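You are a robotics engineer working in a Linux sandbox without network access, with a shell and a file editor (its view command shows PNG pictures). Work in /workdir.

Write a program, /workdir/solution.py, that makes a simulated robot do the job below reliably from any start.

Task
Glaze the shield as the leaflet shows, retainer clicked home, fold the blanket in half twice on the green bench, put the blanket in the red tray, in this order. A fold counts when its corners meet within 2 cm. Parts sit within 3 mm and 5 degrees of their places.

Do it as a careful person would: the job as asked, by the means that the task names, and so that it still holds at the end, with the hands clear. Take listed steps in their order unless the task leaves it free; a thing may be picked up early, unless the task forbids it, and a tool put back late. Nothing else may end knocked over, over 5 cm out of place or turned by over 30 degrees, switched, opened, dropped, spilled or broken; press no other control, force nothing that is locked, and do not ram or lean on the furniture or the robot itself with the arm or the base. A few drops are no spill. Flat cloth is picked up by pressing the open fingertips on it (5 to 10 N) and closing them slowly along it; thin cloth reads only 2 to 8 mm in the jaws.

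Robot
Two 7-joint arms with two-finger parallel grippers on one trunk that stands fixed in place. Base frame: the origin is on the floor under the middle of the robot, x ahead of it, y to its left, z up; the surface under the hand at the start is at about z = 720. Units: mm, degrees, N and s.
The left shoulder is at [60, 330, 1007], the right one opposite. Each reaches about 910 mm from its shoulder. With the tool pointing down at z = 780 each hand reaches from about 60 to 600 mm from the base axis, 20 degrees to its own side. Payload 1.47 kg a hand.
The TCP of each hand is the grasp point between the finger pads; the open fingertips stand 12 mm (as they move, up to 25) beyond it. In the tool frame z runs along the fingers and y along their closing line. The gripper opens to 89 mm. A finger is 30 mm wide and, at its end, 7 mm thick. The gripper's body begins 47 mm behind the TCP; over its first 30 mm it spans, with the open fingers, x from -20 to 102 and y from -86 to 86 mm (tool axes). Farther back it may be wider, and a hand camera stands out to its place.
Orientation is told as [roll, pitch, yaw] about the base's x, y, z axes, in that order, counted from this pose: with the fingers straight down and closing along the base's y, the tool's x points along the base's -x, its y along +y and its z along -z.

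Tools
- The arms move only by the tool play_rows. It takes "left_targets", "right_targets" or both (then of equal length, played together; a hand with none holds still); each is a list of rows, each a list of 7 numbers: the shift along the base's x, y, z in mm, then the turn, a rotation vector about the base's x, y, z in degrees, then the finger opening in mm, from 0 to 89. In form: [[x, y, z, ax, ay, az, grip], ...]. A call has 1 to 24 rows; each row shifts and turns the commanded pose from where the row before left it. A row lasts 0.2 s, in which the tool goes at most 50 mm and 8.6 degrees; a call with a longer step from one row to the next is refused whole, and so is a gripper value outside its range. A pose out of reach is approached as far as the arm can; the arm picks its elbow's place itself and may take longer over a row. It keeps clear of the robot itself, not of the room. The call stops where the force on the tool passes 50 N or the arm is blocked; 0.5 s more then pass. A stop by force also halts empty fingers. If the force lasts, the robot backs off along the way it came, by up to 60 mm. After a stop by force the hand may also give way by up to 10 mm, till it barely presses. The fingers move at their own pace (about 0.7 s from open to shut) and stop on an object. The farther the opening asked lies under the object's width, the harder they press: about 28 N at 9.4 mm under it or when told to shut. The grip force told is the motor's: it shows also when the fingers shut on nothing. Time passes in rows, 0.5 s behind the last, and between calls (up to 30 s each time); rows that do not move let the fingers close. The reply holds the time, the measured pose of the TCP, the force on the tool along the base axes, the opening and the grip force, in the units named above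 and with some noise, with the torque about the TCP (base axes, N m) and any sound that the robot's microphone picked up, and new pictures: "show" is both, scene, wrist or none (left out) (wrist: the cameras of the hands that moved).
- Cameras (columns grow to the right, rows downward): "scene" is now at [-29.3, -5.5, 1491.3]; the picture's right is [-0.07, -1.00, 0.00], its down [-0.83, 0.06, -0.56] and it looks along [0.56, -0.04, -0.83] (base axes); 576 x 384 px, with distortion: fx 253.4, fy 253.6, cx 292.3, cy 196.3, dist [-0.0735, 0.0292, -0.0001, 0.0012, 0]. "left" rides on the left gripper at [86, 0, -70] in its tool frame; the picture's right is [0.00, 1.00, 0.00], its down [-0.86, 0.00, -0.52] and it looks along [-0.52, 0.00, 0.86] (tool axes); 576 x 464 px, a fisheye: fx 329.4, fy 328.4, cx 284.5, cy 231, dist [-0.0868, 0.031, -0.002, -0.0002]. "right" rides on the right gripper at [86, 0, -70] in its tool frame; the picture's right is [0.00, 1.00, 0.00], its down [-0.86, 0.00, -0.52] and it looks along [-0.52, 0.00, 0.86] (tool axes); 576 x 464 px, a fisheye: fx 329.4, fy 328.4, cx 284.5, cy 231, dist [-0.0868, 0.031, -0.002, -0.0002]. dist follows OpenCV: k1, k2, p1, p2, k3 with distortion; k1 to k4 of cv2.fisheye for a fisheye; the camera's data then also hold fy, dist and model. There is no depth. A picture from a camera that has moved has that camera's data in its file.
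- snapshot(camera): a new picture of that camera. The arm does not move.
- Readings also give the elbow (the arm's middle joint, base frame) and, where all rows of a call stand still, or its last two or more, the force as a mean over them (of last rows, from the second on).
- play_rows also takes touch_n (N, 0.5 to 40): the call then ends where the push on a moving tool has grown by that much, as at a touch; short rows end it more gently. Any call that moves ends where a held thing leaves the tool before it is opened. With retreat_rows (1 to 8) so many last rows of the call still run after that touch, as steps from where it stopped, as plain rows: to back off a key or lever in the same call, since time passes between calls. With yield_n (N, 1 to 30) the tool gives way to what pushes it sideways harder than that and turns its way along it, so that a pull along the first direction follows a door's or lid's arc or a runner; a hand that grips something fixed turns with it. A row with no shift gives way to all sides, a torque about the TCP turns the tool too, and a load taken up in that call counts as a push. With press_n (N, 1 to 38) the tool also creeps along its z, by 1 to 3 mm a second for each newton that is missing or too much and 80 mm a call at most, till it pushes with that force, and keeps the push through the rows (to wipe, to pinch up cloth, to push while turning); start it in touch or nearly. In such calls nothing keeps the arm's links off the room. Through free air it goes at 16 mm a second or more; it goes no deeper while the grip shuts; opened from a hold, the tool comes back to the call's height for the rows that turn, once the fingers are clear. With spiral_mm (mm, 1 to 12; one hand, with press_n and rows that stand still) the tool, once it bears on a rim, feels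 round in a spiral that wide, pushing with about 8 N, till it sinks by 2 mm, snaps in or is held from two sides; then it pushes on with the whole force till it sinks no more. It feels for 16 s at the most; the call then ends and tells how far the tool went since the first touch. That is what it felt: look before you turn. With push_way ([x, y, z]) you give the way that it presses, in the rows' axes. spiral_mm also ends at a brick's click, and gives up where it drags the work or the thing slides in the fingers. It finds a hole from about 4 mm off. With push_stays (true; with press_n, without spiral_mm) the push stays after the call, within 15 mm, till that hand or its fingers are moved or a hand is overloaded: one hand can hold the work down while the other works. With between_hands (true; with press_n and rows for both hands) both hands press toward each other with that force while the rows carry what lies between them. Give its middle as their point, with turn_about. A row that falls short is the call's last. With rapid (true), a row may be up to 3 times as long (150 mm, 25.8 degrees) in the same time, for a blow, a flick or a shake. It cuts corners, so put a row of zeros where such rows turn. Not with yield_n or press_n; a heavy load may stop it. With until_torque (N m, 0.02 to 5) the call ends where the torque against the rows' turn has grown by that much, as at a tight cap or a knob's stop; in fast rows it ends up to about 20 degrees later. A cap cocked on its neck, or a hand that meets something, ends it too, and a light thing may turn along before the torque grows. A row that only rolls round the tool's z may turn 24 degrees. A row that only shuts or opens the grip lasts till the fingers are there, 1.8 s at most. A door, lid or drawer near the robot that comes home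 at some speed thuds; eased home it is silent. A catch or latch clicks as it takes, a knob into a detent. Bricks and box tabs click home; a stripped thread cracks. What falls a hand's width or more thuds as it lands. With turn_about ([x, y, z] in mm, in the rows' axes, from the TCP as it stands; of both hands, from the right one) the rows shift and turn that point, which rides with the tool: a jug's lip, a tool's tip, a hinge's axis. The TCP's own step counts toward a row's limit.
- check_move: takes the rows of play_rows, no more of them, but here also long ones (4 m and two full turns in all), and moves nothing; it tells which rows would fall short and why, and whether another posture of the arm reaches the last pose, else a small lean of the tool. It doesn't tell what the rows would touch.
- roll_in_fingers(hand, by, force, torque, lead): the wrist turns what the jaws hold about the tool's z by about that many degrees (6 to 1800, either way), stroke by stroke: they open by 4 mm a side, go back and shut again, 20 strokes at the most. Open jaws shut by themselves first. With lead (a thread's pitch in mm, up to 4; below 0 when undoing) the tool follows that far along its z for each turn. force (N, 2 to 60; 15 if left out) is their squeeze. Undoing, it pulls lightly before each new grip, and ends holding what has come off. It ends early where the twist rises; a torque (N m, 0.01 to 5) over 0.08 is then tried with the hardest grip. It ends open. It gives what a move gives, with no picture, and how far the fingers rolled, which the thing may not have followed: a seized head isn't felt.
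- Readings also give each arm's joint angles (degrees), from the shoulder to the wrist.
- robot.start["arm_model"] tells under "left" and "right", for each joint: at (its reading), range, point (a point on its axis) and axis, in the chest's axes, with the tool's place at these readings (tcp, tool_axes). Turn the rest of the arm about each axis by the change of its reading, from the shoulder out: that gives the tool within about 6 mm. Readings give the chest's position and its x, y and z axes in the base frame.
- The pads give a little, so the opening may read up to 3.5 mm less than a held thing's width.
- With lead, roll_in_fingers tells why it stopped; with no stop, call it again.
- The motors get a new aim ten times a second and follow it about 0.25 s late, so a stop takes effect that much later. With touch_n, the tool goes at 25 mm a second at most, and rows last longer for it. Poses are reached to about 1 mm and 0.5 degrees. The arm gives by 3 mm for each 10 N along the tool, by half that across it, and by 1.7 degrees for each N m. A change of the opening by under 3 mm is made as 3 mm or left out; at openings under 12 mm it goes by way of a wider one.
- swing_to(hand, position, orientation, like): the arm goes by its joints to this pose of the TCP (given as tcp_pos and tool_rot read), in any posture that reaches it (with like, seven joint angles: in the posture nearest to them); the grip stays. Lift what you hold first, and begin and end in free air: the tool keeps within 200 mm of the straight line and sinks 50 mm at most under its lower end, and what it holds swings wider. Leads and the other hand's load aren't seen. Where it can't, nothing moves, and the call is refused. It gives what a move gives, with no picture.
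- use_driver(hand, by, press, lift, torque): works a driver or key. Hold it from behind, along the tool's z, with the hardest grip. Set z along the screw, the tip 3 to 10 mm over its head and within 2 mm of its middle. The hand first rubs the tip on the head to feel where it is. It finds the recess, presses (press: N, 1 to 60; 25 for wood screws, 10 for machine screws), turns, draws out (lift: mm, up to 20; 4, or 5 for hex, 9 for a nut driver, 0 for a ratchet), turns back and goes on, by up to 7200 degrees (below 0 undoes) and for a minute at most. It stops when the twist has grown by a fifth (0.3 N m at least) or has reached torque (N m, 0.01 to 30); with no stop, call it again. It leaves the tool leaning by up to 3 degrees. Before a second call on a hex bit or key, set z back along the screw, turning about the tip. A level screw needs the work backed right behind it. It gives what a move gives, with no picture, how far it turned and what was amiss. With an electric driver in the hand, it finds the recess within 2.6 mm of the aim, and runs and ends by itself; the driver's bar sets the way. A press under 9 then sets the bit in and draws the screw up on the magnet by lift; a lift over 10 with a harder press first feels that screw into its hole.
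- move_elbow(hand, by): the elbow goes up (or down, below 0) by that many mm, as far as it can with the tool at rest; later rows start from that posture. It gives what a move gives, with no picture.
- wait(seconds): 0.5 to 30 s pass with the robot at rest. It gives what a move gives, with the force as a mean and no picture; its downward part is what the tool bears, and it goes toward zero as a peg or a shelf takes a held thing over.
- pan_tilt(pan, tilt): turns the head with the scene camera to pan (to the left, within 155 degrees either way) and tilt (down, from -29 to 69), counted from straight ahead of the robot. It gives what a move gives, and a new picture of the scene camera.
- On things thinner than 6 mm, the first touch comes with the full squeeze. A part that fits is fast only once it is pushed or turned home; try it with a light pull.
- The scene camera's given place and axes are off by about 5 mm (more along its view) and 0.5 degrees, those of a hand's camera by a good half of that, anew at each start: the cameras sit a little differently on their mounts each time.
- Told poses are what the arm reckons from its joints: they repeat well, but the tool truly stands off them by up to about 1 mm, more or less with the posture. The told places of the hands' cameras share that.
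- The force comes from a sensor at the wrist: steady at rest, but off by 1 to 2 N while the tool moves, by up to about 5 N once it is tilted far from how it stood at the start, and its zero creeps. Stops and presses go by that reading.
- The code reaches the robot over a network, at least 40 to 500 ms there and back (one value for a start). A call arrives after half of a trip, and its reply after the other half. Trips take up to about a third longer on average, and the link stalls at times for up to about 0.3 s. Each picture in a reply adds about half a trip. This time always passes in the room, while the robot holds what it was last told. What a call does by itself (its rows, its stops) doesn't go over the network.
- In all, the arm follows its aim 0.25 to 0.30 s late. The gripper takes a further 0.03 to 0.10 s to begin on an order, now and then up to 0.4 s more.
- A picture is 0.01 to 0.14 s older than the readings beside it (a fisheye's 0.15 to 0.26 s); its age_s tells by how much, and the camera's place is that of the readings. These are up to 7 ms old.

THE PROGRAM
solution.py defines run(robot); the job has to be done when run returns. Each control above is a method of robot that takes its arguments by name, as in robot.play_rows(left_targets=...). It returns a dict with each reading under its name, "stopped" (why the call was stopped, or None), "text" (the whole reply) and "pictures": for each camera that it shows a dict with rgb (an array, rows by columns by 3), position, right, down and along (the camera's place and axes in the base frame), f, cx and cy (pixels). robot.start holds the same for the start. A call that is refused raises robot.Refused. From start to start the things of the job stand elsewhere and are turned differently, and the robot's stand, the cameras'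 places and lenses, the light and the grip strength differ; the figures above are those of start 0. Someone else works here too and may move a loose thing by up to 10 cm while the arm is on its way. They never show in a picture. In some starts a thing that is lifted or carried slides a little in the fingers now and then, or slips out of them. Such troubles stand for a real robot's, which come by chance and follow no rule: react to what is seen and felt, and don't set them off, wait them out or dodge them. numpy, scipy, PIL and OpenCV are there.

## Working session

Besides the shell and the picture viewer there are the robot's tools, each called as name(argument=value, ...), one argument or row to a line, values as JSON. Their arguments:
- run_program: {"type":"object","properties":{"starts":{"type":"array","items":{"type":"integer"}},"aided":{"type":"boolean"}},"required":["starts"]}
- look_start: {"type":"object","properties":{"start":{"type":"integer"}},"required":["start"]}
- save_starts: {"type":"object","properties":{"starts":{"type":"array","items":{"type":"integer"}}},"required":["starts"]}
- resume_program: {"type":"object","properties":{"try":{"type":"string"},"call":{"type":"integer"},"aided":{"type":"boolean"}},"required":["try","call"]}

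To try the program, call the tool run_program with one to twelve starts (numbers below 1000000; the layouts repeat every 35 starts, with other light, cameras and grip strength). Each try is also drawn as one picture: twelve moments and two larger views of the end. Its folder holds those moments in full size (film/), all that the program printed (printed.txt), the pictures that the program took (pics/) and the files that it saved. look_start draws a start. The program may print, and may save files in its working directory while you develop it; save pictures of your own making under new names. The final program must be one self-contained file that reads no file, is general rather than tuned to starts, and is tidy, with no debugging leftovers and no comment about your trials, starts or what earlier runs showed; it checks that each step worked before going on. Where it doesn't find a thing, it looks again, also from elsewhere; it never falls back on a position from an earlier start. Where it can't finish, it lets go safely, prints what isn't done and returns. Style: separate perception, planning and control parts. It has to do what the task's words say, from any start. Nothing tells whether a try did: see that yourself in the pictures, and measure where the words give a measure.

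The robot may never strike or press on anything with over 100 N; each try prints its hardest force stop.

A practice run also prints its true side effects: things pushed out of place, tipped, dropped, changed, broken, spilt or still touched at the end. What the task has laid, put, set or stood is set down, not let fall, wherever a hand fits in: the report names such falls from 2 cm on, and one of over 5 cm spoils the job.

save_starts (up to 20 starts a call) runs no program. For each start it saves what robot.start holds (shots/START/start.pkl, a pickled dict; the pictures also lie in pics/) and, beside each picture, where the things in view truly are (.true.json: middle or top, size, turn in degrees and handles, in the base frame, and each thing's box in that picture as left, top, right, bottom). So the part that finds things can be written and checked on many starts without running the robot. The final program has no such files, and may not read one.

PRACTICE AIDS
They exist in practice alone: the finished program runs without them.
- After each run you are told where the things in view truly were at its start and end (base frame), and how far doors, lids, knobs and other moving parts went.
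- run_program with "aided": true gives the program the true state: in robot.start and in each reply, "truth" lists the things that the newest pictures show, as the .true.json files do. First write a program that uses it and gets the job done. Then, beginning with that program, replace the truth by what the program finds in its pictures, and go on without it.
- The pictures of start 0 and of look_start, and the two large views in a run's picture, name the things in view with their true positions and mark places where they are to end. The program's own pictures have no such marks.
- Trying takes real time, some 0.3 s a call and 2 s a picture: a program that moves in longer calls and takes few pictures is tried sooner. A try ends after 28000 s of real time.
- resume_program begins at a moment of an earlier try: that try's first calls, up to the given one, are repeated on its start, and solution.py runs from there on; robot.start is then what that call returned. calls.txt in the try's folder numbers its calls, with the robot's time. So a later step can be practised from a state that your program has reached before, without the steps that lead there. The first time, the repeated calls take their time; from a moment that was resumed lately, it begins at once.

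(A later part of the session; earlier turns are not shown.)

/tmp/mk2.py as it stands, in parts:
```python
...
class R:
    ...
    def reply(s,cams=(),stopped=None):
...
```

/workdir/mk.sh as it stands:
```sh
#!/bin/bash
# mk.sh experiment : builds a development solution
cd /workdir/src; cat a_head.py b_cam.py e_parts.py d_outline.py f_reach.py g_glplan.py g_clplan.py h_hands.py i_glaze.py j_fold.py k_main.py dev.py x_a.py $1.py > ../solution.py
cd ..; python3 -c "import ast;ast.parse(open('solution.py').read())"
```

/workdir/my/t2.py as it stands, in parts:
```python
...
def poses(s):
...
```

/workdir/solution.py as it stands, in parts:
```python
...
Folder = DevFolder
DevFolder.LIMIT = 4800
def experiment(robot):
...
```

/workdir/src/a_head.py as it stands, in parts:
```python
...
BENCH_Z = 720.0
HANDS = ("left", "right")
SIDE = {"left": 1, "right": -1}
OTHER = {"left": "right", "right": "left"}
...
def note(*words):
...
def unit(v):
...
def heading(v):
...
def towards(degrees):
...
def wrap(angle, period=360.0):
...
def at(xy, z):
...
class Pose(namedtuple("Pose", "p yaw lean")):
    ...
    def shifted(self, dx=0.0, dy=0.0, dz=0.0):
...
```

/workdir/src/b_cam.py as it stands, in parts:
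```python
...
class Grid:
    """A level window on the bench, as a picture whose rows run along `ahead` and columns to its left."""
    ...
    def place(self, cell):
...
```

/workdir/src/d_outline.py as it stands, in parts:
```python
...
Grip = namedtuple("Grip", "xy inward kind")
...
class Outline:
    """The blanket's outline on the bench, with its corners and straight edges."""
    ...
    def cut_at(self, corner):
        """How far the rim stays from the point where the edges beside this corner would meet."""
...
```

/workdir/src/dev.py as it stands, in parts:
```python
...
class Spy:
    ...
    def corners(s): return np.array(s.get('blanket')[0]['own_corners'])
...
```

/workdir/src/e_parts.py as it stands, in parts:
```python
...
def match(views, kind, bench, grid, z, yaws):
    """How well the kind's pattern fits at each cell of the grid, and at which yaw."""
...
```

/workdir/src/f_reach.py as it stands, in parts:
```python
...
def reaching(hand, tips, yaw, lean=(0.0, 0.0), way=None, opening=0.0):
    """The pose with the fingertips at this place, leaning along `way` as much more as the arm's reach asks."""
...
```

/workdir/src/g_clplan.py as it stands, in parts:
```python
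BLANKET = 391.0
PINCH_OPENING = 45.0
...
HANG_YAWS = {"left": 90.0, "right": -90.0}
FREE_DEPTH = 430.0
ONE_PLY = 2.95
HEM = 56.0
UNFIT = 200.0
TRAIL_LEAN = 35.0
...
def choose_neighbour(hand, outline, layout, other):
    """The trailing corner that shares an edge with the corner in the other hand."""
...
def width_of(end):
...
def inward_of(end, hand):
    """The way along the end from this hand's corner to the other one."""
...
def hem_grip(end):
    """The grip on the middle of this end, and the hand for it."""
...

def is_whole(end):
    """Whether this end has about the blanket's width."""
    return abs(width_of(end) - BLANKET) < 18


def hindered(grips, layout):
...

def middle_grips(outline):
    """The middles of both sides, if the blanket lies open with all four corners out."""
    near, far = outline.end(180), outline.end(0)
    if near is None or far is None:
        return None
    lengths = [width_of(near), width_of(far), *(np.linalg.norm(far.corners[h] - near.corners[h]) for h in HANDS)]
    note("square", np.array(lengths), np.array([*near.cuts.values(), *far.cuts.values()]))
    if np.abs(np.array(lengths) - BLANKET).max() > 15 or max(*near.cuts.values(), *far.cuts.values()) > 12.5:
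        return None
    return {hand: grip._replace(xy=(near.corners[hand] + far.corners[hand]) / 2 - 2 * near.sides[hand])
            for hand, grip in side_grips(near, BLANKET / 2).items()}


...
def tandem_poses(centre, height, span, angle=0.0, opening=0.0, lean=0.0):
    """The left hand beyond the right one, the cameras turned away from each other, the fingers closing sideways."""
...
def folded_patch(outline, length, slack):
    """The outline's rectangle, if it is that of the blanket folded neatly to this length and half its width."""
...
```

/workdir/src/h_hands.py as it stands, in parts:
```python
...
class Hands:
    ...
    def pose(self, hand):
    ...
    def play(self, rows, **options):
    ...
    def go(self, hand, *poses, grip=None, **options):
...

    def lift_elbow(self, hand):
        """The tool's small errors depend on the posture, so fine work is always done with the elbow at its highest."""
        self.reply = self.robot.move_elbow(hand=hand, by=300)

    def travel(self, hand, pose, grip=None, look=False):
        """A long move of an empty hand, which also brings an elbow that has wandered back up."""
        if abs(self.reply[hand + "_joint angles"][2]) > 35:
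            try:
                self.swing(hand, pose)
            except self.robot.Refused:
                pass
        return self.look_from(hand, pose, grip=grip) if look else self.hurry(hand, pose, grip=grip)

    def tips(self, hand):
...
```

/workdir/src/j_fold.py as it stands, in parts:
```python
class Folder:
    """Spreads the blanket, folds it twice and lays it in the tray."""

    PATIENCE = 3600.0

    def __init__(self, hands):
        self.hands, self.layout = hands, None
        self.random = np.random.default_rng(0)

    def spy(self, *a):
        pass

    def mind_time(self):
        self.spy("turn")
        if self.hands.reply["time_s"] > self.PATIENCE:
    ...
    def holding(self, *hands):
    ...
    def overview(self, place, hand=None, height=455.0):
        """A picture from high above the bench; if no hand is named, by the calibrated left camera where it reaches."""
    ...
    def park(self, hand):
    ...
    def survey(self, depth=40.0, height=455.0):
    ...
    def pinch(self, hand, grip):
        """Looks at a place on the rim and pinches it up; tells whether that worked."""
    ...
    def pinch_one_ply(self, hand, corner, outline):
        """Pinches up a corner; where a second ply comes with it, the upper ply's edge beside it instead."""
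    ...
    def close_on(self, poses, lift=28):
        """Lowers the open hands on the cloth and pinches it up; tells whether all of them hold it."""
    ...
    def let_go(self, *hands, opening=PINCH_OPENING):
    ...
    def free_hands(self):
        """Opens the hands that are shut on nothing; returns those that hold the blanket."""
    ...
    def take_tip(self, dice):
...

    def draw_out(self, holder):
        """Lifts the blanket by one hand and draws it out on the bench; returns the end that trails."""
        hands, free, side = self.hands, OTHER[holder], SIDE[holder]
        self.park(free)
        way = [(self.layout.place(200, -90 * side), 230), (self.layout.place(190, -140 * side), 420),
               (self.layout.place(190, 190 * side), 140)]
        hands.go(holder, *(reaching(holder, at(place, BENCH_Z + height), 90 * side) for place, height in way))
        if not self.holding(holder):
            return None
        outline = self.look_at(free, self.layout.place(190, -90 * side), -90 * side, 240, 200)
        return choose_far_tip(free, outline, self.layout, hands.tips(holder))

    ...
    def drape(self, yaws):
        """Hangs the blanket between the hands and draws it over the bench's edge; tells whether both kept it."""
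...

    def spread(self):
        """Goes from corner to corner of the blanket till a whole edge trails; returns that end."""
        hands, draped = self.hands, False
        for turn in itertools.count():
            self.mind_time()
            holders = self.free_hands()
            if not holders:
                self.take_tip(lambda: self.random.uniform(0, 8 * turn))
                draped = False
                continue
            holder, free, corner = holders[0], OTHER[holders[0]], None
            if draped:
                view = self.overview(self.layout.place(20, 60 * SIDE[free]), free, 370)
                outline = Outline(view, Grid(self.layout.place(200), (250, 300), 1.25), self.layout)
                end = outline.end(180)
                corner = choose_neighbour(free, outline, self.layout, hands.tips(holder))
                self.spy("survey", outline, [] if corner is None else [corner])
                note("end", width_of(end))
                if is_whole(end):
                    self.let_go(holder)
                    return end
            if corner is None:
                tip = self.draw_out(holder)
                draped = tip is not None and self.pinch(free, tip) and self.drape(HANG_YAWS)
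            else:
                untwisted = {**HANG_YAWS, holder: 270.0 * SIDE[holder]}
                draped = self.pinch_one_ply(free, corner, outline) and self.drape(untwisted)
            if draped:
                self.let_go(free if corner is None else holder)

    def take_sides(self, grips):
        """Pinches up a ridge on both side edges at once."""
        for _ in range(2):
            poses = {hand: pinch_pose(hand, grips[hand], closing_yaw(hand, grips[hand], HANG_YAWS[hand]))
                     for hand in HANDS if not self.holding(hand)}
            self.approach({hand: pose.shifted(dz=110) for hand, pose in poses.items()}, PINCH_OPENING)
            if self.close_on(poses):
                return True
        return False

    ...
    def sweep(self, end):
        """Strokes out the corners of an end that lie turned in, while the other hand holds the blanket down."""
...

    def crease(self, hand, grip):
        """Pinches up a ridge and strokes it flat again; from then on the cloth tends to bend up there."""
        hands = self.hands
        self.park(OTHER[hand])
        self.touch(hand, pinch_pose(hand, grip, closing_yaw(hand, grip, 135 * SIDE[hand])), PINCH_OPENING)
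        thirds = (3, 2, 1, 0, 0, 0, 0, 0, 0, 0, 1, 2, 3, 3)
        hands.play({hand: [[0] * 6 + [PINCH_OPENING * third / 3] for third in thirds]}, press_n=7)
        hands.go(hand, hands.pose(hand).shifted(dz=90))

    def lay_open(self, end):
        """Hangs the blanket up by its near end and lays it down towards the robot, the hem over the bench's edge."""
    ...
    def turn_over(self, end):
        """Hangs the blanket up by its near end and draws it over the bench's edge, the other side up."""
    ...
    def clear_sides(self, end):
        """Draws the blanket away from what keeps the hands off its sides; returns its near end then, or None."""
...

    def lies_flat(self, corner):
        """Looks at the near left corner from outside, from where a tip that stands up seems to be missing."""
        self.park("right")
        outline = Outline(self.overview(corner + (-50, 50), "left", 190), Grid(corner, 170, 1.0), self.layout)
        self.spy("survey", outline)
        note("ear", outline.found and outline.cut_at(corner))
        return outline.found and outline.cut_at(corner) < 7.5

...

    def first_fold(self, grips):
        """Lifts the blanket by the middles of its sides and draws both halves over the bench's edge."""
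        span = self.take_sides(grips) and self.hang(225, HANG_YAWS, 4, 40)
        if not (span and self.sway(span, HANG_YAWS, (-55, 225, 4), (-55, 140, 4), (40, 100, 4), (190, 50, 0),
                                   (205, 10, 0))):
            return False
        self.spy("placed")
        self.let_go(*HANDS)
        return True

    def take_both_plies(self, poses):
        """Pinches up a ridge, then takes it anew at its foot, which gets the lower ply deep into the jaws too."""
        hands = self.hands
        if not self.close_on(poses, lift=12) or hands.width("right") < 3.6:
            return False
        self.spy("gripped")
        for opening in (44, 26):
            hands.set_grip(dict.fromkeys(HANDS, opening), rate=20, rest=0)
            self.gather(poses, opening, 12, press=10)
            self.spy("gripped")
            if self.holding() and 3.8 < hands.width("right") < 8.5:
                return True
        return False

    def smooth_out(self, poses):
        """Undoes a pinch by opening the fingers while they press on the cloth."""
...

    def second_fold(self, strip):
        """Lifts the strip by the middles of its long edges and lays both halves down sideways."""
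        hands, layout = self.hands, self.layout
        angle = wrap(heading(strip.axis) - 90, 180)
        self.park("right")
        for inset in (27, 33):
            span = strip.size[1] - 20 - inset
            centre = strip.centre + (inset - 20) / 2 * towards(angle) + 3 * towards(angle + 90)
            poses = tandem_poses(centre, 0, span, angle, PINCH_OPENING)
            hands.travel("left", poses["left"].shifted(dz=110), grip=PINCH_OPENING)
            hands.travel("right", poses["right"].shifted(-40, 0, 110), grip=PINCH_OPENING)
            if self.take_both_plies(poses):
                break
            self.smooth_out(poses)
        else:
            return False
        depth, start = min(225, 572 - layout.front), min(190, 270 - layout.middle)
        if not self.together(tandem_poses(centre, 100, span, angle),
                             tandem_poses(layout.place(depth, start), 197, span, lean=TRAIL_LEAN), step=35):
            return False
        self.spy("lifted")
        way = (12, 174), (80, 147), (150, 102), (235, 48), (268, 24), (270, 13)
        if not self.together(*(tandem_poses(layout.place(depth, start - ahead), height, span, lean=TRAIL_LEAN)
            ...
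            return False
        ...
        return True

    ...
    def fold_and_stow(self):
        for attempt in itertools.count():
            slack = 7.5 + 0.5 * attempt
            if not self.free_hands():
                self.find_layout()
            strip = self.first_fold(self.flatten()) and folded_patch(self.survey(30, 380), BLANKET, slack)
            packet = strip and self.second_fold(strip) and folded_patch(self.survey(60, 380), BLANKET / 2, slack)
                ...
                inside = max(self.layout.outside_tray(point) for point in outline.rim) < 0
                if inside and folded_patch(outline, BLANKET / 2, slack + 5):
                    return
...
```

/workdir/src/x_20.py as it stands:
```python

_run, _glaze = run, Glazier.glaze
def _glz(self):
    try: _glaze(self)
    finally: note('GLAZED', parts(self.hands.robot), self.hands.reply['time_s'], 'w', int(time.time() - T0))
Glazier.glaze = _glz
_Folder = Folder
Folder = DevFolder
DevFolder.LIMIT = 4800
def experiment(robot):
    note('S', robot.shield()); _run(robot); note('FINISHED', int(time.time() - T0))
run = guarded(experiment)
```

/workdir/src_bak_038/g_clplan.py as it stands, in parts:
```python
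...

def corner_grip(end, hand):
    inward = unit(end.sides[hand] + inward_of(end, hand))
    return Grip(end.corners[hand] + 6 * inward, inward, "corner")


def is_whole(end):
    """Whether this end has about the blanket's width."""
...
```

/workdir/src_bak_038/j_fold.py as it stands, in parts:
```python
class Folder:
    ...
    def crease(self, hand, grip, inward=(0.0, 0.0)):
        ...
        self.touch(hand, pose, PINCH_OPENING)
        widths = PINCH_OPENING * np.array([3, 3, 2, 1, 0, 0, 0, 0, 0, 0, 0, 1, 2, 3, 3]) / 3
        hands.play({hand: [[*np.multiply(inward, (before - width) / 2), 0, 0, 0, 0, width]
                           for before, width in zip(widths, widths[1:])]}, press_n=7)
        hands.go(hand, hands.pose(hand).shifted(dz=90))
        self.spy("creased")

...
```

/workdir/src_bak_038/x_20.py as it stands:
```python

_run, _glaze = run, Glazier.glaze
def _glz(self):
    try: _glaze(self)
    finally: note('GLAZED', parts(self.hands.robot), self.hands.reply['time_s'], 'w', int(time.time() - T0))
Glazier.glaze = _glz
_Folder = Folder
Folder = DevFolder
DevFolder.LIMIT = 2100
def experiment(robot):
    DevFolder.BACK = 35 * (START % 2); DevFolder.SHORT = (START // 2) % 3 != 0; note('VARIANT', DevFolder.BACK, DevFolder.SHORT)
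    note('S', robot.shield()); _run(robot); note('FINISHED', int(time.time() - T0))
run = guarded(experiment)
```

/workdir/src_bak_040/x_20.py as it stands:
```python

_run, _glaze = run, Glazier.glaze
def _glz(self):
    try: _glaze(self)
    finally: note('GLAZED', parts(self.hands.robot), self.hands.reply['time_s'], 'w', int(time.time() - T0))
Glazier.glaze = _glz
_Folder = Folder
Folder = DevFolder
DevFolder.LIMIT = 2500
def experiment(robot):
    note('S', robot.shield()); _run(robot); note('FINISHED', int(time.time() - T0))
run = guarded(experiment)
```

```bash
cd /workdir; ls runs/041_start93/o | tr '\n' ' '; sed -n '/ROUND 0/,$p' runs/041_start93/log.txt | cut -c1-170 | head -70; python3 my/sheet.py my/t.png 4 0.8 $(ls runs/041_start93/o/*.png | tail -8)
```

```text
092.png 110.png 133.png 145.png 166.png 179.png 187.png 197.png 198.png 217.png 230.png 238.png 239.png 253.png 292.png 310.png 325.png 339.png 353.png 368.png 382.png ROUND 0 True False
layout Layout(front=np.float64(383.5782348526296), left=np.float64(302.8467759846394), tray=Patch(centre=array([ 656.9, -307.9]), axis=array([1., 0.]), size=array([267., 
## survey call 292 t 685.10 w 2947 [[409, -111, 721], [404, -98, 724], [423, 253, 728], [433, 261, 721]] [13, 351, 12, 372, 364, 360] [375.3 206. ] 0.94
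pinch [('left', [593.0, 224.0, 743.0], [0.0, 0.0], 3.2)]
pinch [('right', [500.0, -22.0, 743.0], [0.0, 0.0], 2.9)]
together None [2.9, 2.9]
together stopped in row 9 (right hand): the force on the tool changed by as muc [2.9, 2.9]
stretched 345.17
together None [2.9, 2.9]
## survey call 310 t 739.00 w 3230 [[706, -121, 721], [677, -104, 761], [676, 225, 728], [663, 220, 724]] [33, 329, 13, 343, 347, 324] [411.3 150.8] 0.67
end 0.00
pinch [('right', [498.0, -26.0, 743.0], [0.0, 0.0], 3.2)]
together None [2.9, 3.2]
together stopped in row 10 (right hand): the force on the tool changed by as mu [2.9, 3.2]
stretched 356.73
together None [2.9, 3.2]
## survey call 325 t 780.60 w 3437 [[738, -132, 733], [699, -98, 721], [682, 215, 727], [661, 224, 733]] [51, 313, 22, 364, 351, 324] [390.3 152.5] 0.75
end 0.00
pinch [('right', [500.0, -19.0, 743.0], [0.0, 0.0], 3.8)]
together None [2.9, 3.5]
together stopped in row 11 (left hand): the force on the tool changed by as muc [2.9, 3.8]
stretched 354.72
together None [2.9, 3.8]
## survey call 339 t 816.40 w 3643 [[760, -140, 722], [697, -90, 721], [680, 215, 730], [672, 212, 721]] [80, 305, 8, 362, 363, 303] [397.5 142.8] 0.72
end 0.00
pinch [('right', [539.0, -37.0, 743.0], [0.0, 0.0], 3.2)]
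together None [2.9, 2.9]
together stopped in row 9 (right hand): the force on the tool changed by as muc [2.9, 2.9]
stretched 344.43
together None [2.9, 2.9]
## survey call 353 t 857.80 w 3850 [[758, -126, 721], [733, -85, 722], [677, 224, 733], [668, 219, 721]] [48, 314, 10, 356, 359, 310] [375.5 153.5] 0.75
end 0.00
pinch [('right', [554.0, -39.0, 743.0], [0.0, 0.0], 3.2)]
together None [2.9, 3.2]
together stopped in row 7 (right hand): the force on the tool changed by as muc [2.9, 3.2]
stretched 331.18
together None [2.9, 3.2]
## survey call 368 t 899.40 w 4006 [[745, -123, 743], [711, -65, 721], [671, 224, 733], [665, 219, 721]] [67, 291, 7, 351, 354, 287] [406.7 152.1] 0.69
end 0.00
pinch [('right', [564.0, -40.0, 743.0], [0.0, 0.0], 3.5)]
together None [2.9, 3.5]
together stopped in row 8 (left hand): the force on the tool changed by as much [2.9, 3.5]
stretched 339.37
together None [2.9, 3.5]
## survey call 382 t 938.90 w 4249 [[787, -136, 742], [743, -114, 721], [685, 223, 733], [677, 213, 721]] [49, 341, 12, 365, 373, 333] [382.1 147.6] 0.75
end 0.00
no room
no room
no room
no room
no room
no room
no room
no room
no room
no room
no room
no room
no room
no room
no room
no room
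no room
no room
no room
no room
no room
no room
no room
no room
```

View /workdir/my/t.png

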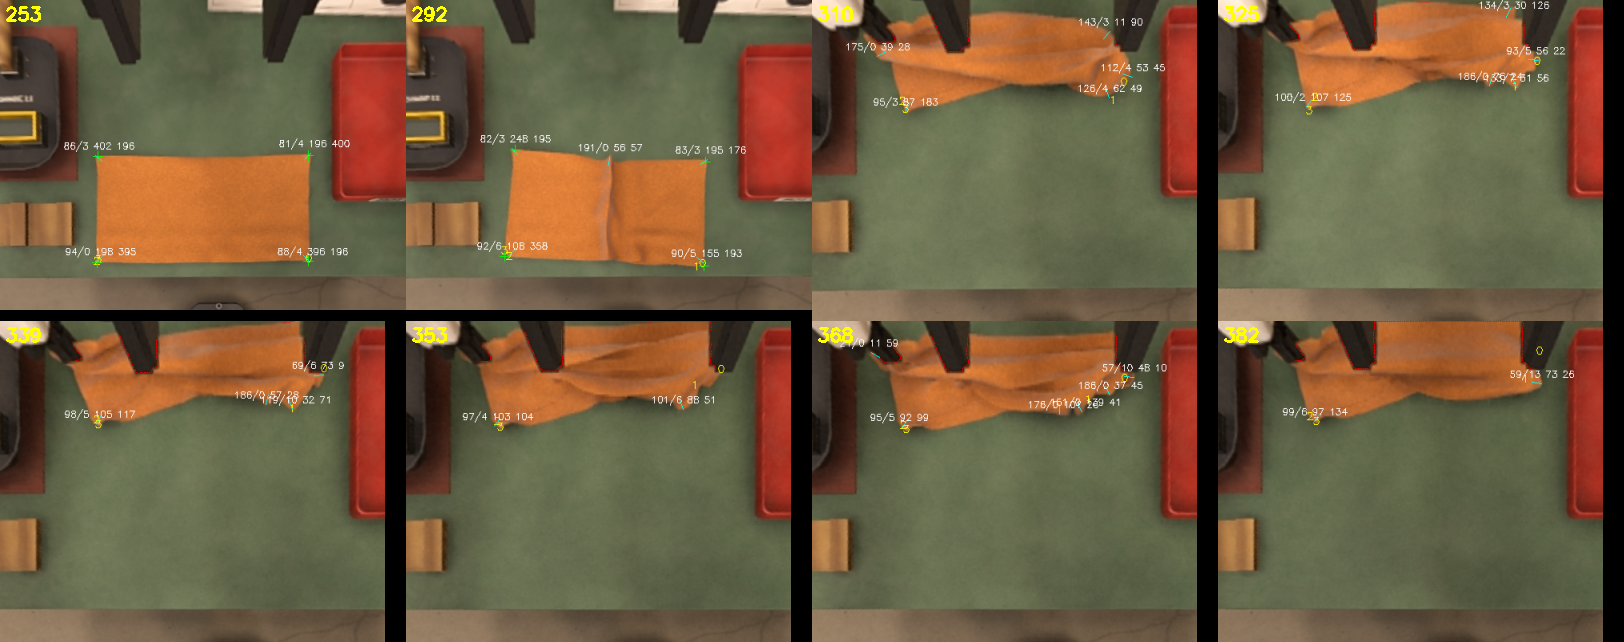

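```bash
cd /workdir; awk '/^#399 /,/^#410 /' runs/041_start93/calls.log | cut -c1-230; grep -c "STOP" runs/041_start93/calls.log; grep -h "STOP" runs/041_start*/calls.log | grep -v "as much as was asked" | cut -c1-150 | sed 's/[0-9.]\+/N/g' | sort | uniq -c
```

```text
#399 play_rows {'rapid': True} t=962.6 w=4340(+4)
    r n=2 p[490.8, -269.9, 947.7] r[0.0, -2.7, -89.9] F[0.1, -0.6, 0.8] w44.5/0.0 q[  0  -5   9 126  -2  60 -80]
    cloth [[682, -115, 727], [636, -143, 721], [584, 42, 887], [593, -25, 849]] 0.13 1033.0
#400 play_rows {} t=964.0 w=4346(+5)
    l n=17 p[579.3, -38.4, 1033.1] r[-3.9, 3.4, 90.1] F[-0.1, -1.1, -0.4] w2.9/28.1 q[175 -59 -90  64 -64  99 -28]
    TEXT left hand out of reach, approached as far as the arm can: row 4 (row 4: joint 1 at its end (1 is at the shoulder); short by 18.0 mm and 1.0 degrees)
    cloth [[681, -115, 726], [636, -143, 721], [575, 35, 882], [587, -14, 849]] 0.13 1030.0
#401 play_rows {'rapid': True, 'show': 'wrist'} t=965.1 w=4350(+4)
    r n=7 p[528.5, -161.8, 952.8] r[-0.2, -1.7, -89.9] F[-0.2, -0.9, -0.1] w44.5/0.1 q[  6   7  15 111  -4  63 -68]
    TEXT right hand out of reach, approached as far as the arm can: row 2 (row 2: the arm would meet the other arm; short by 10.0 mm and 0.0 degrees)
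    cloth [[681, -115, 727], [636, -143, 721], [577, 40, 883], [584, -16, 847]] 0.13 1029.0
#402 play_rows {'rapid': True, 'show': 'wrist'} t=966.1 w=4354(+4)
    r n=7 p[528.4, -161.5, 952.8] r[-0.2, -1.6, -89.9] F[-0.4, -0.8, 0.1] w44.5/0.0 q[  6   7  15 111  -4  63 -68]
    TEXT right hand out of reach, approached as far as the arm can: row 1 (row 1: the arm would meet the other arm; short by 56.0 mm and 15.0 degrees)
    cloth [[681, -115, 727], [636, -143, 721], [577, 39, 882], [585, -18, 847]] 0.13 1029.0
#403 play_rows {} t=967.1 w=4357(+3)
    r n=14 p[528.4, -161.6, 952.8] r[-0.2, -1.6, -89.9] F[-0.4, -0.7, 0.1] w44.5/0.1 q[  6   7  15 111  -4  63 -68]
    TEXT right hand out of reach, approached as far as the arm can: row 1 (row 1: the arm would meet the other arm; short by 24.0 mm and 8.0 degrees)
    cloth [[681, -115, 727], [636, -143, 721], [577, 39, 883], [585, -18, 847]] 0.13 1029.0
#404 play_rows {} t=968.0 w=4359(+2)
    r n=1 p[528.4, -161.6, 952.8] r[-0.2, -1.6, -89.9] F[-0.3, -0.7, 0.1] w44.5/0.1 q[  6   7  15 111  -4  63 -68]
#405 play_rows {} t=969.1 w=4362(+3)
    r n=2 p[527.4, -161.9, 996.4] r[0.0, -0.2, -89.6] F[-3.2, -3.7, -4.6] w44.5/0.0 q[  6   4  14 107  -1  69 -70]
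    cloth [[681, -115, 727], [636, -143, 721], [575, 38, 884], [587, -18, 849]] 0.13 1032.0
#406 play_rows {'rapid': True, 'show': 'wrist'} t=970.2 w=4367(+5)
    r n=8 p[544.2, -134.7, 981.4] r[4.9, 1.5, -97.1] F[0.2, -0.4, 0.9] w44.5/0.1 q[  8   6  16 109  -3  60 -59]
    STOP stopped in row 3 (left hand): the force on the tool passed its limit at 74 N (the readings are from after the stop) (hand on the other arm); the commanded pose is now the measured one
    TEXT right hand out of reach, approached as far as the arm can: row 2 (row 2: the arm would meet the other arm; short by 25.0 mm and 10.0 degrees) | stops so far: 1, the hardest at 74 N
    cloth [[678, -124, 727], [627, -136, 721], [592, 53, 872], [622, -4, 837]] 0.14 1020.0
#407 play_rows {'rapid': True} t=971.8 w=4372(+4)
    r n=3 p[494.0, -276.9, 948.8] r[-2.0, -0.5, -92.6] F[0.6, -0.3, 0.4] w44.5/0.0 q[ -1  -3   8 123   0  62 -81]
    TEXT stops so far: 1, the hardest at 74 N
    cloth [[678, -124, 727], [627, -136, 721], [591, 58, 870], [617, 0, 833]] 0.14 1018.0
#408 play_rows {} t=972.7 w=4374(+2)
    l n=17 p[609.1, -10.8, 1020.9] r[-0.9, 3.3, 95.3] F[-0.3, -0.5, -0.1] w2.9/27.7 q[176 -61 -92  56 -64 101 -29]
    TEXT left hand out of reach, approached as far as the arm can: row 1 (row 1: joint 1 at its end (1 is at the shoulder); short by 27.0 mm and 3.0 degrees) | stops so far: 1, the hardest at 74 N
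    cloth [[678, -124, 727], [627, -136, 721], [595, 60, 870], [619, 0, 833]] 0.14 1018.0
#409 play_rows {'rapid': True, 'show': 'wrist'} t=974.1 w=4380(+6)
    r n=7 p[560.1, -78.5, 953.5] r[-0.5, 0.3, -90.1] F[-2.6, -8.3, -5.4] w44.5/0.0 q[ 12  19  17  96  -5  66 -60]
    TEXT right hand out of reach, approached as far as the arm can: row 4 (row 4: the arm would meet the other arm; short by 44.0 mm and 1.0 degrees) | stops so far: 1, the hardest at 74 N
    cloth [[678, -124, 727], [627, -136, 721], [600, 67, 872], [621, 1, 835]] 0.14 1021.0
#410 play_rows {'rapid': True, 'show': 'wrist'} t=975.1 w=4386(+6)
51
      1     STOP stopped in row N (left hand): the force on the tool passed its limit at N N (the readings are from after the stop) (hand on the other arm); 
      8     STOP stopped in row N (left hand): the held thing left the tool; the commanded pose is now the measured one
```

```bash
cd /workdir; cp -r src src_bak_041; python3 - <<'EOF'
import re,ast,numpy as np
for d in ('039_start84','039_start75','038_start75','041_start99','041_start98','041_start93'):
    last=None
    for l in open('runs/%s/log.txt'%d):
        m=re.match(r'## (\w+) call (\d+) t (\S+) w (\d+) (\[\[.*?\]\])',l)
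        if m: last=np.array(ast.literal_eval(m.group(5)),float)
        if l.startswith('square'):
            near=np.argsort(last[:,0])[:2]; NL=near[np.argmax(last[near,1])]
        if l.startswith('patch'): print(d,'NL',NL)
EOF
python3 - <<'EOF'
p='/workdir/src/j_fold.py'; s=open(p).read()
def rep(a,b):
    global s
    assert s.count(a)==1,(s.count(a),a)
    s=s.replace(a,b)

rep('''        hands.go(holder, *(reaching(holder, at(place, BENCH_Z + height), 90 * side) for place, height in way))
        if not self.holding(holder):
            return None
''','''        poses = [reaching(holder, at(place, BENCH_Z + height), 90 * side) for place, height in way]
        hands.go(holder, *poses)
        if not self.holding(holder) or np.linalg.norm(hands.pose(holder).p - poses[-1].p) > 40:
            return None
''')
a=s.index('    def spread(self):'); b=s.index('    def take_sides(self, grips):')
s=s[:a]+'''    def follow_corners(self):
        """Goes from corner to corner of the blanket till a whole edge trails; returns that end, or None."""
        hands, draped = self.hands, False
        for turn in itertools.count():
            self.mind_time()
            holders = self.free_hands()
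            if not holders:
                return None
            holder, free, corner = holders[0], OTHER[holders[0]], None
            if hands.elbow_strays(holder):
                hands.lift_elbow(holder)
            if draped:
                view = self.overview(self.layout.place(20, 60 * SIDE[free]), free, 370)
                outline = Outline(view, Grid(self.layout.place(200), (250, 300), 1.25), self.layout)
                end = outline.end(180)
                corner = choose_neighbour(free, outline, self.layout, hands.tips(holder))
                self.spy("survey", outline, [] if corner is None else [corner])
                note("end", width_of(end))
                if is_whole(end):
                    self.let_go(holder)
                    return end
            if turn >= (4 if corner is None else 6):
                self.set_down(holder)
                return None
            if corner is None:
                tip = self.draw_out(holder)
                draped = tip is not None and self.pinch(free, tip) and self.drape(HANG_YAWS)
            else:
                untwisted = {**HANG_YAWS, holder: 270.0 * SIDE[holder]}
                draped = self.pinch_one_ply(free, corner, outline) and self.drape(untwisted)
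            if draped:
                self.let_go(free if turn == 0 else holder)

    def spread(self):
        """Takes the blanket by one tip after another till it comes open; returns its near end."""
        for attempt in itertools.count():
            if not self.free_hands():
                self.take_tip(lambda: self.random.uniform(0, 20 * attempt))
            end = self.follow_corners()
            if end is not None:
                return end

'''+s[b:]
rep('''    def draw_out(self, holder):''','''    def set_down(self, hand):
        """Lays what this hand holds of the blanket in the middle of the bench."""
        note("restart")
        self.park(OTHER[hand])
        self.hands.go(hand, *(reaching(hand, at(self.layout.place(190, aside * SIDE[hand]), BENCH_Z + height), 90 * SIDE[hand])
                              for aside, height in ((120, 160), (20, 40))))
        self.let_go(hand)

    def draw_out(self, holder):''')

rep('''    def crease(self, hand, grip):
        """Pinches up a ridge and strokes it flat again; from then on the cloth tends to bend up there."""
        hands = self.hands
''','''    def crease(self, hand, grip):
        """Pinches up a ridge and strokes it flat again; from then on the cloth tends to arch up there."""
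        hands, drift = self.hands, grip.inward * (grip.kind == "corner")
''')
rep('''        thirds = (3, 2, 1, 0, 0, 0, 0, 0, 0, 0, 1, 2, 3, 3)
        hands.play({hand: [[0] * 6 + [PINCH_OPENING * third / 3] for third in thirds]}, press_n=7)
''','''        widths = PINCH_OPENING * np.array([3, 3, 2, 1, 0, 0, 0, 0, 0, 0, 0, 1, 2, 3, 3]) / 3
        hands.play({hand: [[*(drift * (before - width) / 2), 0, 0, 0, 0, width]
                           for before, width in zip(widths, widths[1:])]}, press_n=7)
''')
a=s.index('    def lies_flat(self, corner):'); b=s.index('    def first_fold(self, grips):')
s=s[:a]+'''    def ear_at(self, hand, corner):
        """Looks at a near corner from outside, from where a tip that stands up seems to be missing by this much."""
        self.park(OTHER[hand])
        view = self.overview(corner + (-50, 50 * SIDE[hand]), hand, 190)
        outline = Outline(view, Grid(corner, 170, 1.0), self.layout)
        self.spy("survey", outline)
        note("ear", outline.found and outline.cut_at(corner), hand, self.slant)
        return outline.cut_at(corner) if outline.found else 0.0

    def lay_ears(self, end):
        """Bends the near corners down where they stand up; tells whether there were any."""
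        ears = [hand for hand in HANDS if not hindered({hand: corner_grip(end, hand)}, self.layout)
                and self.ear_at(hand, end.corners[hand]) > (4.6 if SIDE[hand] == self.slant else 7.5)]
        for hand in ears:
            self.crease(hand, corner_grip(end, hand))
        if len(ears) == 1:
            self.slant = SIDE[ears[0]]
        return bool(ears)

    def flatten(self):
        """Lays the blanket out with all four corners showing; returns the middles of its sides."""
        end, turned = None, False
        while True:
            self.mind_time()
            end = self.clear_sides(end)
            if end is None:
                end, turned, self.slant = self.spread(), False, -1
                continue
            if turned:
                self.lay_open(end)
            else:
                self.crease(*hem_grip(end))
                self.turn_over(end)
                self.slant = -self.slant
            end, turned = None, not turned
            if self.free_hands():
                continue
            outline = self.survey()
            if turned:
                end = outline.end(180)
                continue
            if self.sweep(outline.end(180)):
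                outline = self.survey()
            grips = middle_grips(outline, 12.5)
            if grips and self.lay_ears(outline.end(180)):
                outline = self.survey()
                grips = middle_grips(outline, 19)
            if grips and not hindered(grips, self.layout):
                return grips
            end = outline.end(180)

'''+s[b:]
open(p,'w').write(s)
EOF
sed -n '/def flatten/,/def first_fold/p' src_bak_041/j_fold.py
```

```text
039_start84 NL 0
039_start75 NL 3
038_start75 NL 3
041_start99 NL 2
041_start99 NL 0
041_start98 NL 2
041_start93 NL 2
    def flatten(self):
        """Lays the blanket out with all four corners showing; returns the middles of its sides."""
        end, turned = None, False
        while True:
            self.mind_time()
            end = self.clear_sides(end)
            if end is None:
                end, turned = self.spread(), False
                continue
            if not turned:
                self.crease(*hem_grip(end))
            (self.lay_open if turned else self.turn_over)(end)
            end, turned = None, not turned
            if self.free_hands():
                continue
            outline = self.survey()
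            if not turned and self.sweep(outline.end(180)):
                outline = self.survey()
            end, grips = outline.end(180), None if turned else middle_grips(outline)
            if grips and not hindered(grips, self.layout) and self.lies_flat(end.corners["left"]):
                return grips

    def first_fold(self, grips):
```

```bash
cd /workdir; python3 - <<'EOF'
p='/workdir/src/j_fold.py'; s=open(p).read()
def rep(a,b):
    global s
    assert s.count(a)==1,(s.count(a),a)
    s=s.replace(a,b)
rep('''    """Spreads the blanket, folds it twice and lays it in the tray."""
''','''    """Spreads the blanket, folds it twice and lays it in the tray.

    The cloth bends more readily along one diagonal. `slant` is the side whose near corner is thought to curl for
    that reason; it changes when the blanket is turned over, and two plies are pinched best a little to that side.
    """
''')
rep("        self.hands, self.layout = hands, None\n","        self.hands, self.layout, self.slant = hands, None, 1\n")
rep('''        if not self.close_on(poses, lift=12) or hands.width("right") < 3.6:''','''        if not self.close_on(poses, lift=12) or hands.width("right") < TWO_PLIES:''')
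rep('''3.8 < hands.width("right") < 8.5''','''TWO_PLIES <= hands.width("right") < 8.5''')
a=s.index('    def second_fold(self, strip):'); b=s.index('        depth, start = min(225')
s=s[:a]+'''    def take_strip(self, strip):
        """Pinches the strip at the middles of its long edges; returns the line between the grips, or None."""
        for side, inset in ((1, 27), (-1, 27), (1.5, 32), (-1.5, 32)):
            angle, span = wrap(heading(strip.axis) - 90, 180), strip.size[1] - 20 - inset
            aside = 1 + 3.5 * side * self.slant
            centre = strip.centre + (inset - 20) / 2 * towards(angle) + aside * towards(angle + 90)
            poses = tandem_poses(centre, 0, span, angle, PINCH_OPENING)
            self.park("right")
            self.hands.travel("left", poses["left"].shifted(dz=110), grip=PINCH_OPENING)
            self.hands.travel("right", poses["right"].shifted(-40, 0, 110), grip=PINCH_OPENING)
            if self.take_both_plies(poses):
                return centre, span, angle
            self.smooth_out(poses)
            strip = self.survey(30, 380).patch
            note("retry", strip.size, "%.3f" % strip.fill)
            if strip.size[0] < BLANKET - 10 or strip.size[1] > BLANKET / 2 + 18:
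                break
        return None

    def second_fold(self, strip):
        """Lifts the strip by the middles of its long edges and lays both halves down sideways."""
        layout, line = self.layout, self.take_strip(strip)
        if line is None:
            return False
        centre, span, angle = line
'''+s[b:]
rep("slack = 7.5 + 0.5 * attempt","slack = 5.8 + 0.8 * attempt")
rep("folded_patch(self.survey(30, 380), BLANKET, slack)","folded_patch(self.survey(30, 380), BLANKET, slack + 1)")
rep("slack + 5)","slack + 6)")
open(p,'w').write(s)

p='/workdir/src/g_clplan.py'; s=open(p).read()
rep("ONE_PLY = 2.95\n","ONE_PLY = 2.95\nTWO_PLIES = 3.6\n")
rep('''def is_whole(end):''','''def corner_grip(end, hand):
    inward = unit(end.sides[hand] + inward_of(end, hand))
    return Grip(end.corners[hand] + 6 * inward, inward, "corner")


def is_whole(end):''')
rep('''def middle_grips(outline):
    """The middles of both sides, if the blanket lies open with all four corners out."""''','''def middle_grips(outline, lack):
    """The middles of both sides, if the blanket lies open and no corner lacks more than this."""''')
rep("*far.cuts.values()) > 12.5:","*far.cuts.values()) > lack:")
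open(p,'w').write(s)

p='/workdir/src/h_hands.py'; s=open(p).read()
rep('''        if abs(self.reply[hand + "_joint angles"][2]) > 35:
''','''        if self.elbow_strays(hand):
''')
rep('''    def lift_elbow(self, hand):''','''    def elbow_strays(self, hand):
        return abs(self.reply[hand + "_joint angles"][2]) > 35

    def lift_elbow(self, hand):''')
open(p,'w').write(s)
EOF
sed -n '/def take_both_plies/,/def locate_tray/p' src/j_fold.py
python3 - <<'EOF'
# how often does the holder's elbow stray in normal flows? joint 3 of each hand in calls where it holds cloth
import re,glob,numpy as np
for d in sorted(glob.glob('/workdir/runs/041_start*')):
    T=open(d+'/calls.log').read(); out=[]
    for c in re.split(r'\n(?=#\d+ )',T):
        n=int(re.match(r'#(\d+)',c).group(1))
        for h,w,q in re.findall(r'\n    ([lr]) n=\d+ .*? w([\d.]+)/\S+ q\[(.*?)\]',c):
            q=[int(v) for v in q.split()]
            if 1<float(w)<9 and abs(q[2])>35 and n>80: out.append('%d%s:%d'%(n,h,q[2]))
    print(d[-9:],' '.join(out[:22]))
EOF
```

```text
    def take_both_plies(self, poses):
        """Pinches up a ridge, then takes it anew at its foot, which gets the lower ply deep into the jaws too."""
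        hands = self.hands
        if not self.close_on(poses, lift=12) or hands.width("right") < TWO_PLIES:
            return False
        self.spy("gripped")
        for opening in (44, 26):
            hands.set_grip(dict.fromkeys(HANDS, opening), rate=20, rest=0)
            self.gather(poses, opening, 12, press=10)
            self.spy("gripped")
            if self.holding() and TWO_PLIES <= hands.width("right") < 8.5:
                return True
        return False

    def smooth_out(self, poses):
        """Undoes a pinch by opening the fingers while they press on the cloth."""
        held = [hand for hand in poses if self.holding(hand)]
        if held:
            self.hands.follow({hand: [poses[hand].shifted(dz=-8)] for hand in held}, step=5, touch_n=3)
            self.hands.play({hand: [[0] * 6 + [width] for width in (0, 0, 15, 30, PINCH_OPENING)] for hand in held},
                            press_n=7)
            self.let_go(*held)
            self.spy("smoothed")

    def take_strip(self, strip):
        """Pinches the strip at the middles of its long edges; returns the line between the grips, or None."""
        for side, inset in ((1, 27), (-1, 27), (1.5, 32), (-1.5, 32)):
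            angle, span = wrap(heading(strip.axis) - 90, 180), strip.size[1] - 20 - inset
            aside = 1 + 3.5 * side * self.slant
            centre = strip.centre + (inset - 20) / 2 * towards(angle) + aside * towards(angle + 90)
            poses = tandem_poses(centre, 0, span, angle, PINCH_OPENING)
            self.park("right")
            self.hands.travel("left", poses["left"].shifted(dz=110), grip=PINCH_OPENING)
            self.hands.travel("right", poses["right"].shifted(-40, 0, 110), grip=PINCH_OPENING)
            if self.take_both_plies(poses):
                return centre, span, angle
            self.smooth_out(poses)
            strip = self.survey(30, 380).patch
            note("retry", strip.size, "%.3f" % strip.fill)
            if strip.size[0] < BLANKET - 10 or strip.size[1] > BLANKET / 2 + 18:
                break
        return None

    def second_fold(self, strip):
        """Lifts the strip by the middles of its long edges and lays both halves down sideways."""
        layout, line = self.layout, self.take_strip(strip)
        if line is None:
            return False
        centre, span, angle = line
        depth, start = min(225, 572 - layout.front), min(190, 270 - layout.middle)
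        if not self.together(tandem_poses(centre, 100, span, angle),
                             tandem_poses(layout.place(depth, start), 197, span, lean=TRAIL_LEAN), step=35):
            return False
        self.spy("lifted")
        way = (12, 174), (80, 147), (150, 102), (235, 48), (268, 24), (270, 13)
        if not self.together(*(tandem_poses(layout.place(depth, start - ahead), height, span, lean=TRAIL_LEAN)
                               for ahead, height in way), step=30):
            return False
        self.spy("placed")
        self.let_go(*HANDS, opening=20)
        return True

    def locate_tray(self):
_start109 169l:-37 203r:38 253r:46 254r:56 255r:56 279r:108 280r:108
_start110 221r:38 222r:63 223r:63 244r:51 245r:51
_start111 142r:38 257r:61 258r:61 282r:110 283r:110
_start122 154l:-39 155l:-42 156l:-47 251r:61 252r:61 278r:-38 279r:-38
1_start92 274r:61 275r:61 301r:-38 302r:-38
1_start93 140l:-38 305r:45 306r:41 348r:36 356l:-48 363l:-42 364l:-43 365l:-39 370l:-63 377l:-59 378l:-61 379l:-142 384l:-90 392l:-91 400l:-90 408l:-92 414l:-92 420l:-92 423l:-92 429l:-92 435l:-92 441l:-92
1_start94 225r:38 226r:63 227r:63 248r:56 249r:56
1_start95 468r:37 537l:-38 537r:-36
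1_start96 230r:44 231r:54 232r:54 255r:42 256r:42 257r:38
1_start97 151l:-49 243r:37 295r:41 344l:-38 345l:-42 432l:-37 433l:-50 516l:-40 517l:-41 570r:46 571r:55 572r:55 597r:112 598r:112
1_start98 156r:-39 157r:-42 158r:-48
1_start99 136l:-36 368r:42 369r:39 393r:38
```

```bash
cd /workdir; sed -i 's/LIMIT = 4800/LIMIT = 4400/' src/x_20.py; ./mk.sh x_20 && python3 -m pyflakes solution.py 2>/dev/null | head; cat my/mock.py; timeout 500 python3 my/mock.py 0 2>&1 | tail -20
```

```text
"""crude mock robot for catching python errors: python3 mock.py [start]"""
import sys, os, numpy as np, cv2, json, importlib.util, pickle
from scipy.spatial.transform import Rotation as Ro
START=int(sys.argv[1]) if len(sys.argv)>1 else 0
d='/tmp/mock_start%d'%START; os.system('rm -rf %s; mkdir -p %s'%(d,d)); os.chdir(d)
sp=importlib.util.spec_from_file_location('s','/workdir/solution.py'); m=importlib.util.module_from_spec(sp); sp.loader.exec_module(m)
st=pickle.load(open('/workdir/shots/0/start.pkl','rb'))
S=np.array([[656,315],[756,465],[706,265]][START%3],float)
class Refused(Exception): pass
def rect(c,yaw,l,w,z): return m.Box.level(m.at(c,z),yaw,(l,w,0)).point(np.array([[1,1,0],[-1,1,0],[-1,-1,0],[1,-1,0]])*[l/2,w/2,0])
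class R:
    Refused=Refused
    def __init__(s):
        s.log=[]; s.t=0; s.P={h:m.Pose(st[h+'_tcp_pos'],0) for h in m.HANDS}; s.g={h:89. for h in m.HANDS}; s.w=dict(s.g); s.held={}
        B=lambda k,o,z,y:[k,m.Box.level(m.at(S+o,z),y,m.PART_SIZE[k])]
        s.parts=[B('cover',(-271,-95),733,5),B('cover',(-271,75),733,-7),B('filter',(-271,-10),733.5,0),B('retainer',(-230,-200),726.5,40)]
        x0=S[0]-361; yc=S[1]-355; s.o=np.array([x0,yc])
        s.shapes=[np.array(p,float)+s.o for p in ([(170,-90),(260,-130),(400,-60),(330,110),(200,80)],[(380,-200),(130,0),(380,210)],[(15,-195),(405,-195),(405,195),(15,195)])]
        s.cloth=s.shapes.pop(0); s.two=False; s.stage=0
        s.start=s.reply(['left','right','scene'])
    def pic(s,c):
        d={k:v for k,v in st['pictures'][c].items()}
        if c!='scene':
            A=s.P[c].axes; d['position']=s.P[c].p+A@[86,0,-70]; d['right']=A@[0,1,0]; d['down']=A@[-.856,0,-.517]; d['along']=A@[-.517,0,.856]
        v=m.View(d); im=np.zeros(v.rgb.shape,np.uint8); im[:]=(120,105,88)
        def poly(P,col,a=1):
            Q=np.concatenate([np.linspace(p,q,30) for p,q in zip(P,np.roll(P,-1,0))]); uv=v.project(Q)
            o=im.copy(); cv2.fillPoly(o,[np.round(np.clip(uv,-2000,2000)*16).astype(np.int32)],col,cv2.LINE_AA,4); im[:]=im*(1-a)+o*a
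        poly(rect(S+(-11,-335),0,700,1200,720),(85,97,71)); poly(rect(S,0,380,230,722),(100,55,42)); poly(rect(S,0,362,205,745),(45,43,40))
        poly(rect(S+(-99,0),90,115,57,744),(115,108,95)); poly(rect(S+(-99,0),90,109,51,744),(95,50,38))
        poly(rect(S+(-271,-10),0,70,200,726),(150,105,65)); poly(rect(S+(-96,-725),0,270,270,724),(140,45,32)); poly(rect(S+(-96,-725),0,270,270,755),(140,45,32))
        poly(np.array([[S[0]+70,S[1]-781,720],[S[0]+70,S[1]-361,720],[S[0]+150,S[1]-361,985],[S[0]+150,S[1]-781,985]]),(200,195,180))
        cl=s.cloth
        if s.two and min(s.P[h].p[2] for h in m.HANDS)>1000:
            a,b=s.P['left'].p,s.P['right'].p; poly(np.array([a,b,b-[0,0,340],a-[0,0,340]]),(160,95,47))
        else:
            poly(np.c_[cl,np.full(len(cl),722.)],(160,95,47))
        for k,b in sorted(s.parts,key=lambda p:p[1].centre[2]):
            q=np.array([[1,1,1],[-1,1,1],[-1,-1,1],[1,-1,1]])*b.size/2
            if k=='retainer':
                for z in np.linspace(-1,1,6):
                    for c_,hs in (((0,21.5),(54,3.5)),((0,-21.5),(54,3.5)),((50.5,0),(3.5,25)),((-50.5,0),(3.5,25))): poly(b.point(np.array([[1,1,0],[-1,1,0],[-1,-1,0],[1,-1,0]])*[*hs,0]+[*c_,6.5*z]),(200,160,55))
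            else: poly(b.point(q),(28,55,32) if k=='filter' else (115,130,135),1 if k=='filter' else .6)
        d['rgb']=im; return d
    def reply(s,cams=(),stopped=None):
        r=dict(time_s=s.t,stopped=stopped,text='',heard='snap' if s.t>60 else None,pictures={c:s.pic(c) for c in cams},sound='click')
        for h in m.HANDS:
            P=s.P[h]; r[h+'_tcp_pos']=P.p.round(1).tolist(); r[h+'_tool_rot']=Ro.from_matrix(P.axes@m.TOOL_DOWN).as_euler('xyz',degrees=True).round(1).tolist()
            q7=m.SIDE[h]*(P.yaw-m.middle_yaw(h,P.p))
            if abs(q7)>176 and s.t>0: print('q7',h,round(q7),s.t)
            if not m.within_reach(h,P.shifted(*(-12*m.unit(P.p-m.shoulder(h))))): print('reach',h,P.p,s.t)
            r[h+'_joint angles']=[0]*6+[q7]; r[h+'_force']=[0,0,0]; r[h+'_ft_torque']=[0,0,0]; r[h+'_grip_width']=s.w[h]; r[h+'_gripper_force']=0
        r['truth']=[dict(name=k+' lens',centre=b.centre.tolist(),yaw=0,tilt=0) for k,b in s.parts]+[dict(name='lens retainer',centre=s.parts[3][1].centre.tolist(),yaw=40,tilt=0),dict(name='blanket tray',top=[S[0]-96,S[1]-725,724]),dict(name='blanket',own_corners=[[0,0,0]]*4,lies_open=0,corners=[],top_z=0,centre=[*s.cloth.mean(0),0])]
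        return r
    def play_rows(s,left_targets=None,right_targets=None,show=None,rapid=False,touch_n=None,press_n=None,**k):
        T={h:t for h,t in (('left',left_targets),('right',right_targets)) if t is not None}; stop=None
        assert len({len(t) for t in T.values()})==1
        for h,rows in T.items():
            assert 1<=len(rows)<=24,len(rows)
            for r in rows:
                assert np.linalg.norm(r[:3])<=(150 if rapid else 50) and np.linalg.norm(r[3:6])<=(25.8 if rapid else 8.6) and 0<=r[6]<=89,r
                P=s.P[h]; s.P[h]=P=m.Pose.of(P.p+r[:3],m.turn(r[3:6])@P.axes,P.yaw); tip=P.p+P.axes[:,2]*m.tip_reach(s.w[h])
                if h in s.held and s.held[h]!='cloth': s.held[h][0][1]=m.in_room(P,s.held[h][1])
                if r[6]<s.g[h] and h not in s.held and tip[2]<760:
                    for p in s.parts:
                        if r[6]<50 and s.g[h]>=50 and np.linalg.norm(p[1].centre-tip)<10: s.held[h]=(p,m.in_tool(P,p[1]))
                    if r[6]<3 and (press_n or s.stage>=5 and tip[2]<728): s.held[h]='cloth'; s.two=len(s.held)==2
                if r[6]>s.g[h] and h in s.held and r[6]>(50 if s.held[h]!='cloth' else 5):
                    if s.held.pop(h)=='cloth' and (s.two or s.stage>=5):
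                        s.stage+=1; s.two=False
                        if s.shapes: s.cloth=s.shapes.pop(0)
                        elif s.stage==3: pass
                        elif s.stage==4: s.cloth=np.array([(35,-195),(230,-195),(230,195),(35,195)])+s.o
                        elif s.stage==5: s.cloth=np.array([(115,-165),(310,-165),(310,30),(115,30)])+s.o
                        elif tip[1]<S[1]-700: s.cloth=rect(S+(-96,-725),0,195,195,0)[:,:2]
                s.g[h]=r[6]; s.w[h]=r[6] if h not in s.held else 3.2 if s.held[h]=='cloth' else 50
                if tip[2]<722 and (touch_n or press_n): s.P[h]=P.shifted(dz=722-tip[2]); stop='touch' if touch_n else None
                elif tip[2]<718: print('ram',h,tip,s.t)
                if touch_n and h in s.held and s.held[h]!='cloth':
                    b=s.held[h][0][1]; fl=max([733]+[p[1].centre[2]+p[1].size[2]/2 for p in s.parts if p is not s.held[h][0] and np.linalg.norm((p[1].centre-b.centre)[:2])<9]); gap=b.centre[2]-b.size[2]/2-fl
                    if gap<0: s.P[h]=P.shifted(dz=-gap); s.held[h][0][1]=m.in_room(s.P[h],s.held[h][1]); stop='touch'
                if touch_n and h not in s.held and np.linalg.norm(tip[:2]-S-(-99,0))<9:
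                    fl=max([733]+[p[1].centre[2]+p[1].size[2]/2 for p in s.parts if np.linalg.norm((p[1].centre-tip)[:2])<9])
                    if tip[2]<fl and s.w[h]<45: s.P[h]=P.shifted(dz=fl-tip[2]); stop='touch'
                if stop: break
            s.log.append((s.t,h,s.P[h]))
        s.t+=.2*len(rows)+.7
        return s.reply(list(T) if show=='wrist' else ['scene'] if show=='scene' else list(T)+['scene'] if show=='both' else [],stop)
    def move_elbow(s, hand, by): return s.play_rows(**{hand + '_targets': [[0]*6+[40]]})
    def swing_to(s,hand,position,orientation,like=None):
        s.P[hand]=m.Pose.of(position,Ro.from_euler('xyz',orientation,degrees=True).as_matrix()@m.TOOL_DOWN,m.middle_yaw(hand,position)+m.SIDE[hand]*like[6]); s.t+=3; return s.reply()
    def snapshot(s,camera): return dict(pictures={camera:s.pic(camera)},text='taken')
    def pan_tilt(s,pan,tilt): return s.reply(['scene'])
r=R(); m.run(r); pickle.dump([(t,h,p.p,p.axes,p.yaw) for t,h,p in r.log],open('poses.pkl','wb')); print('time',r.t); os.system('cut -c1-220 log.txt | tail -%s'%(sys.argv[2] if len(sys.argv)>2 else 40))
pinch [('right', [583.0, -182.0, 743.0], [0.0, 0.0], 3.2)]
pinch [('left', [582.0, -33.0, 743.0], [0.0, 0.0], 3.2)]
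together None [3.2, 3.2]
together None [3.2, 3.2]
stretched 338.39
together None [3.2, 3.2]
## survey call 1834 t 3589.80 w 44 [[0, 0, 0], [0, 0, 0], [0, 0, 0], [0, 0, 0]] [0, 0, 0, 0, 0, 0] [200.  198.8] 0.99
end 195.79
pinch [('left', [433.0, -33.0, 743.0], [0.0, 0.0], 3.2)]
peel [410.1 -89.2] 0.00
pinch [('left', [426.0, -89.0, 743.0], [0.0, 0.0], 3.2)]
peel [ 409.7 -138.4] 0.00
pinch [('left', [426.0, -138.0, 743.0], [0.0, 0.0], 3.2)]
together None [3.2, 3.2]
together None [3.2, 3.2]
stretched 375.99
together None [3.2, 3.2]
FINISHED 44
Not done: folding the blanket and laying it in the tray (the blanket could not be folded neatly in time)
time 3640.999999999969
```

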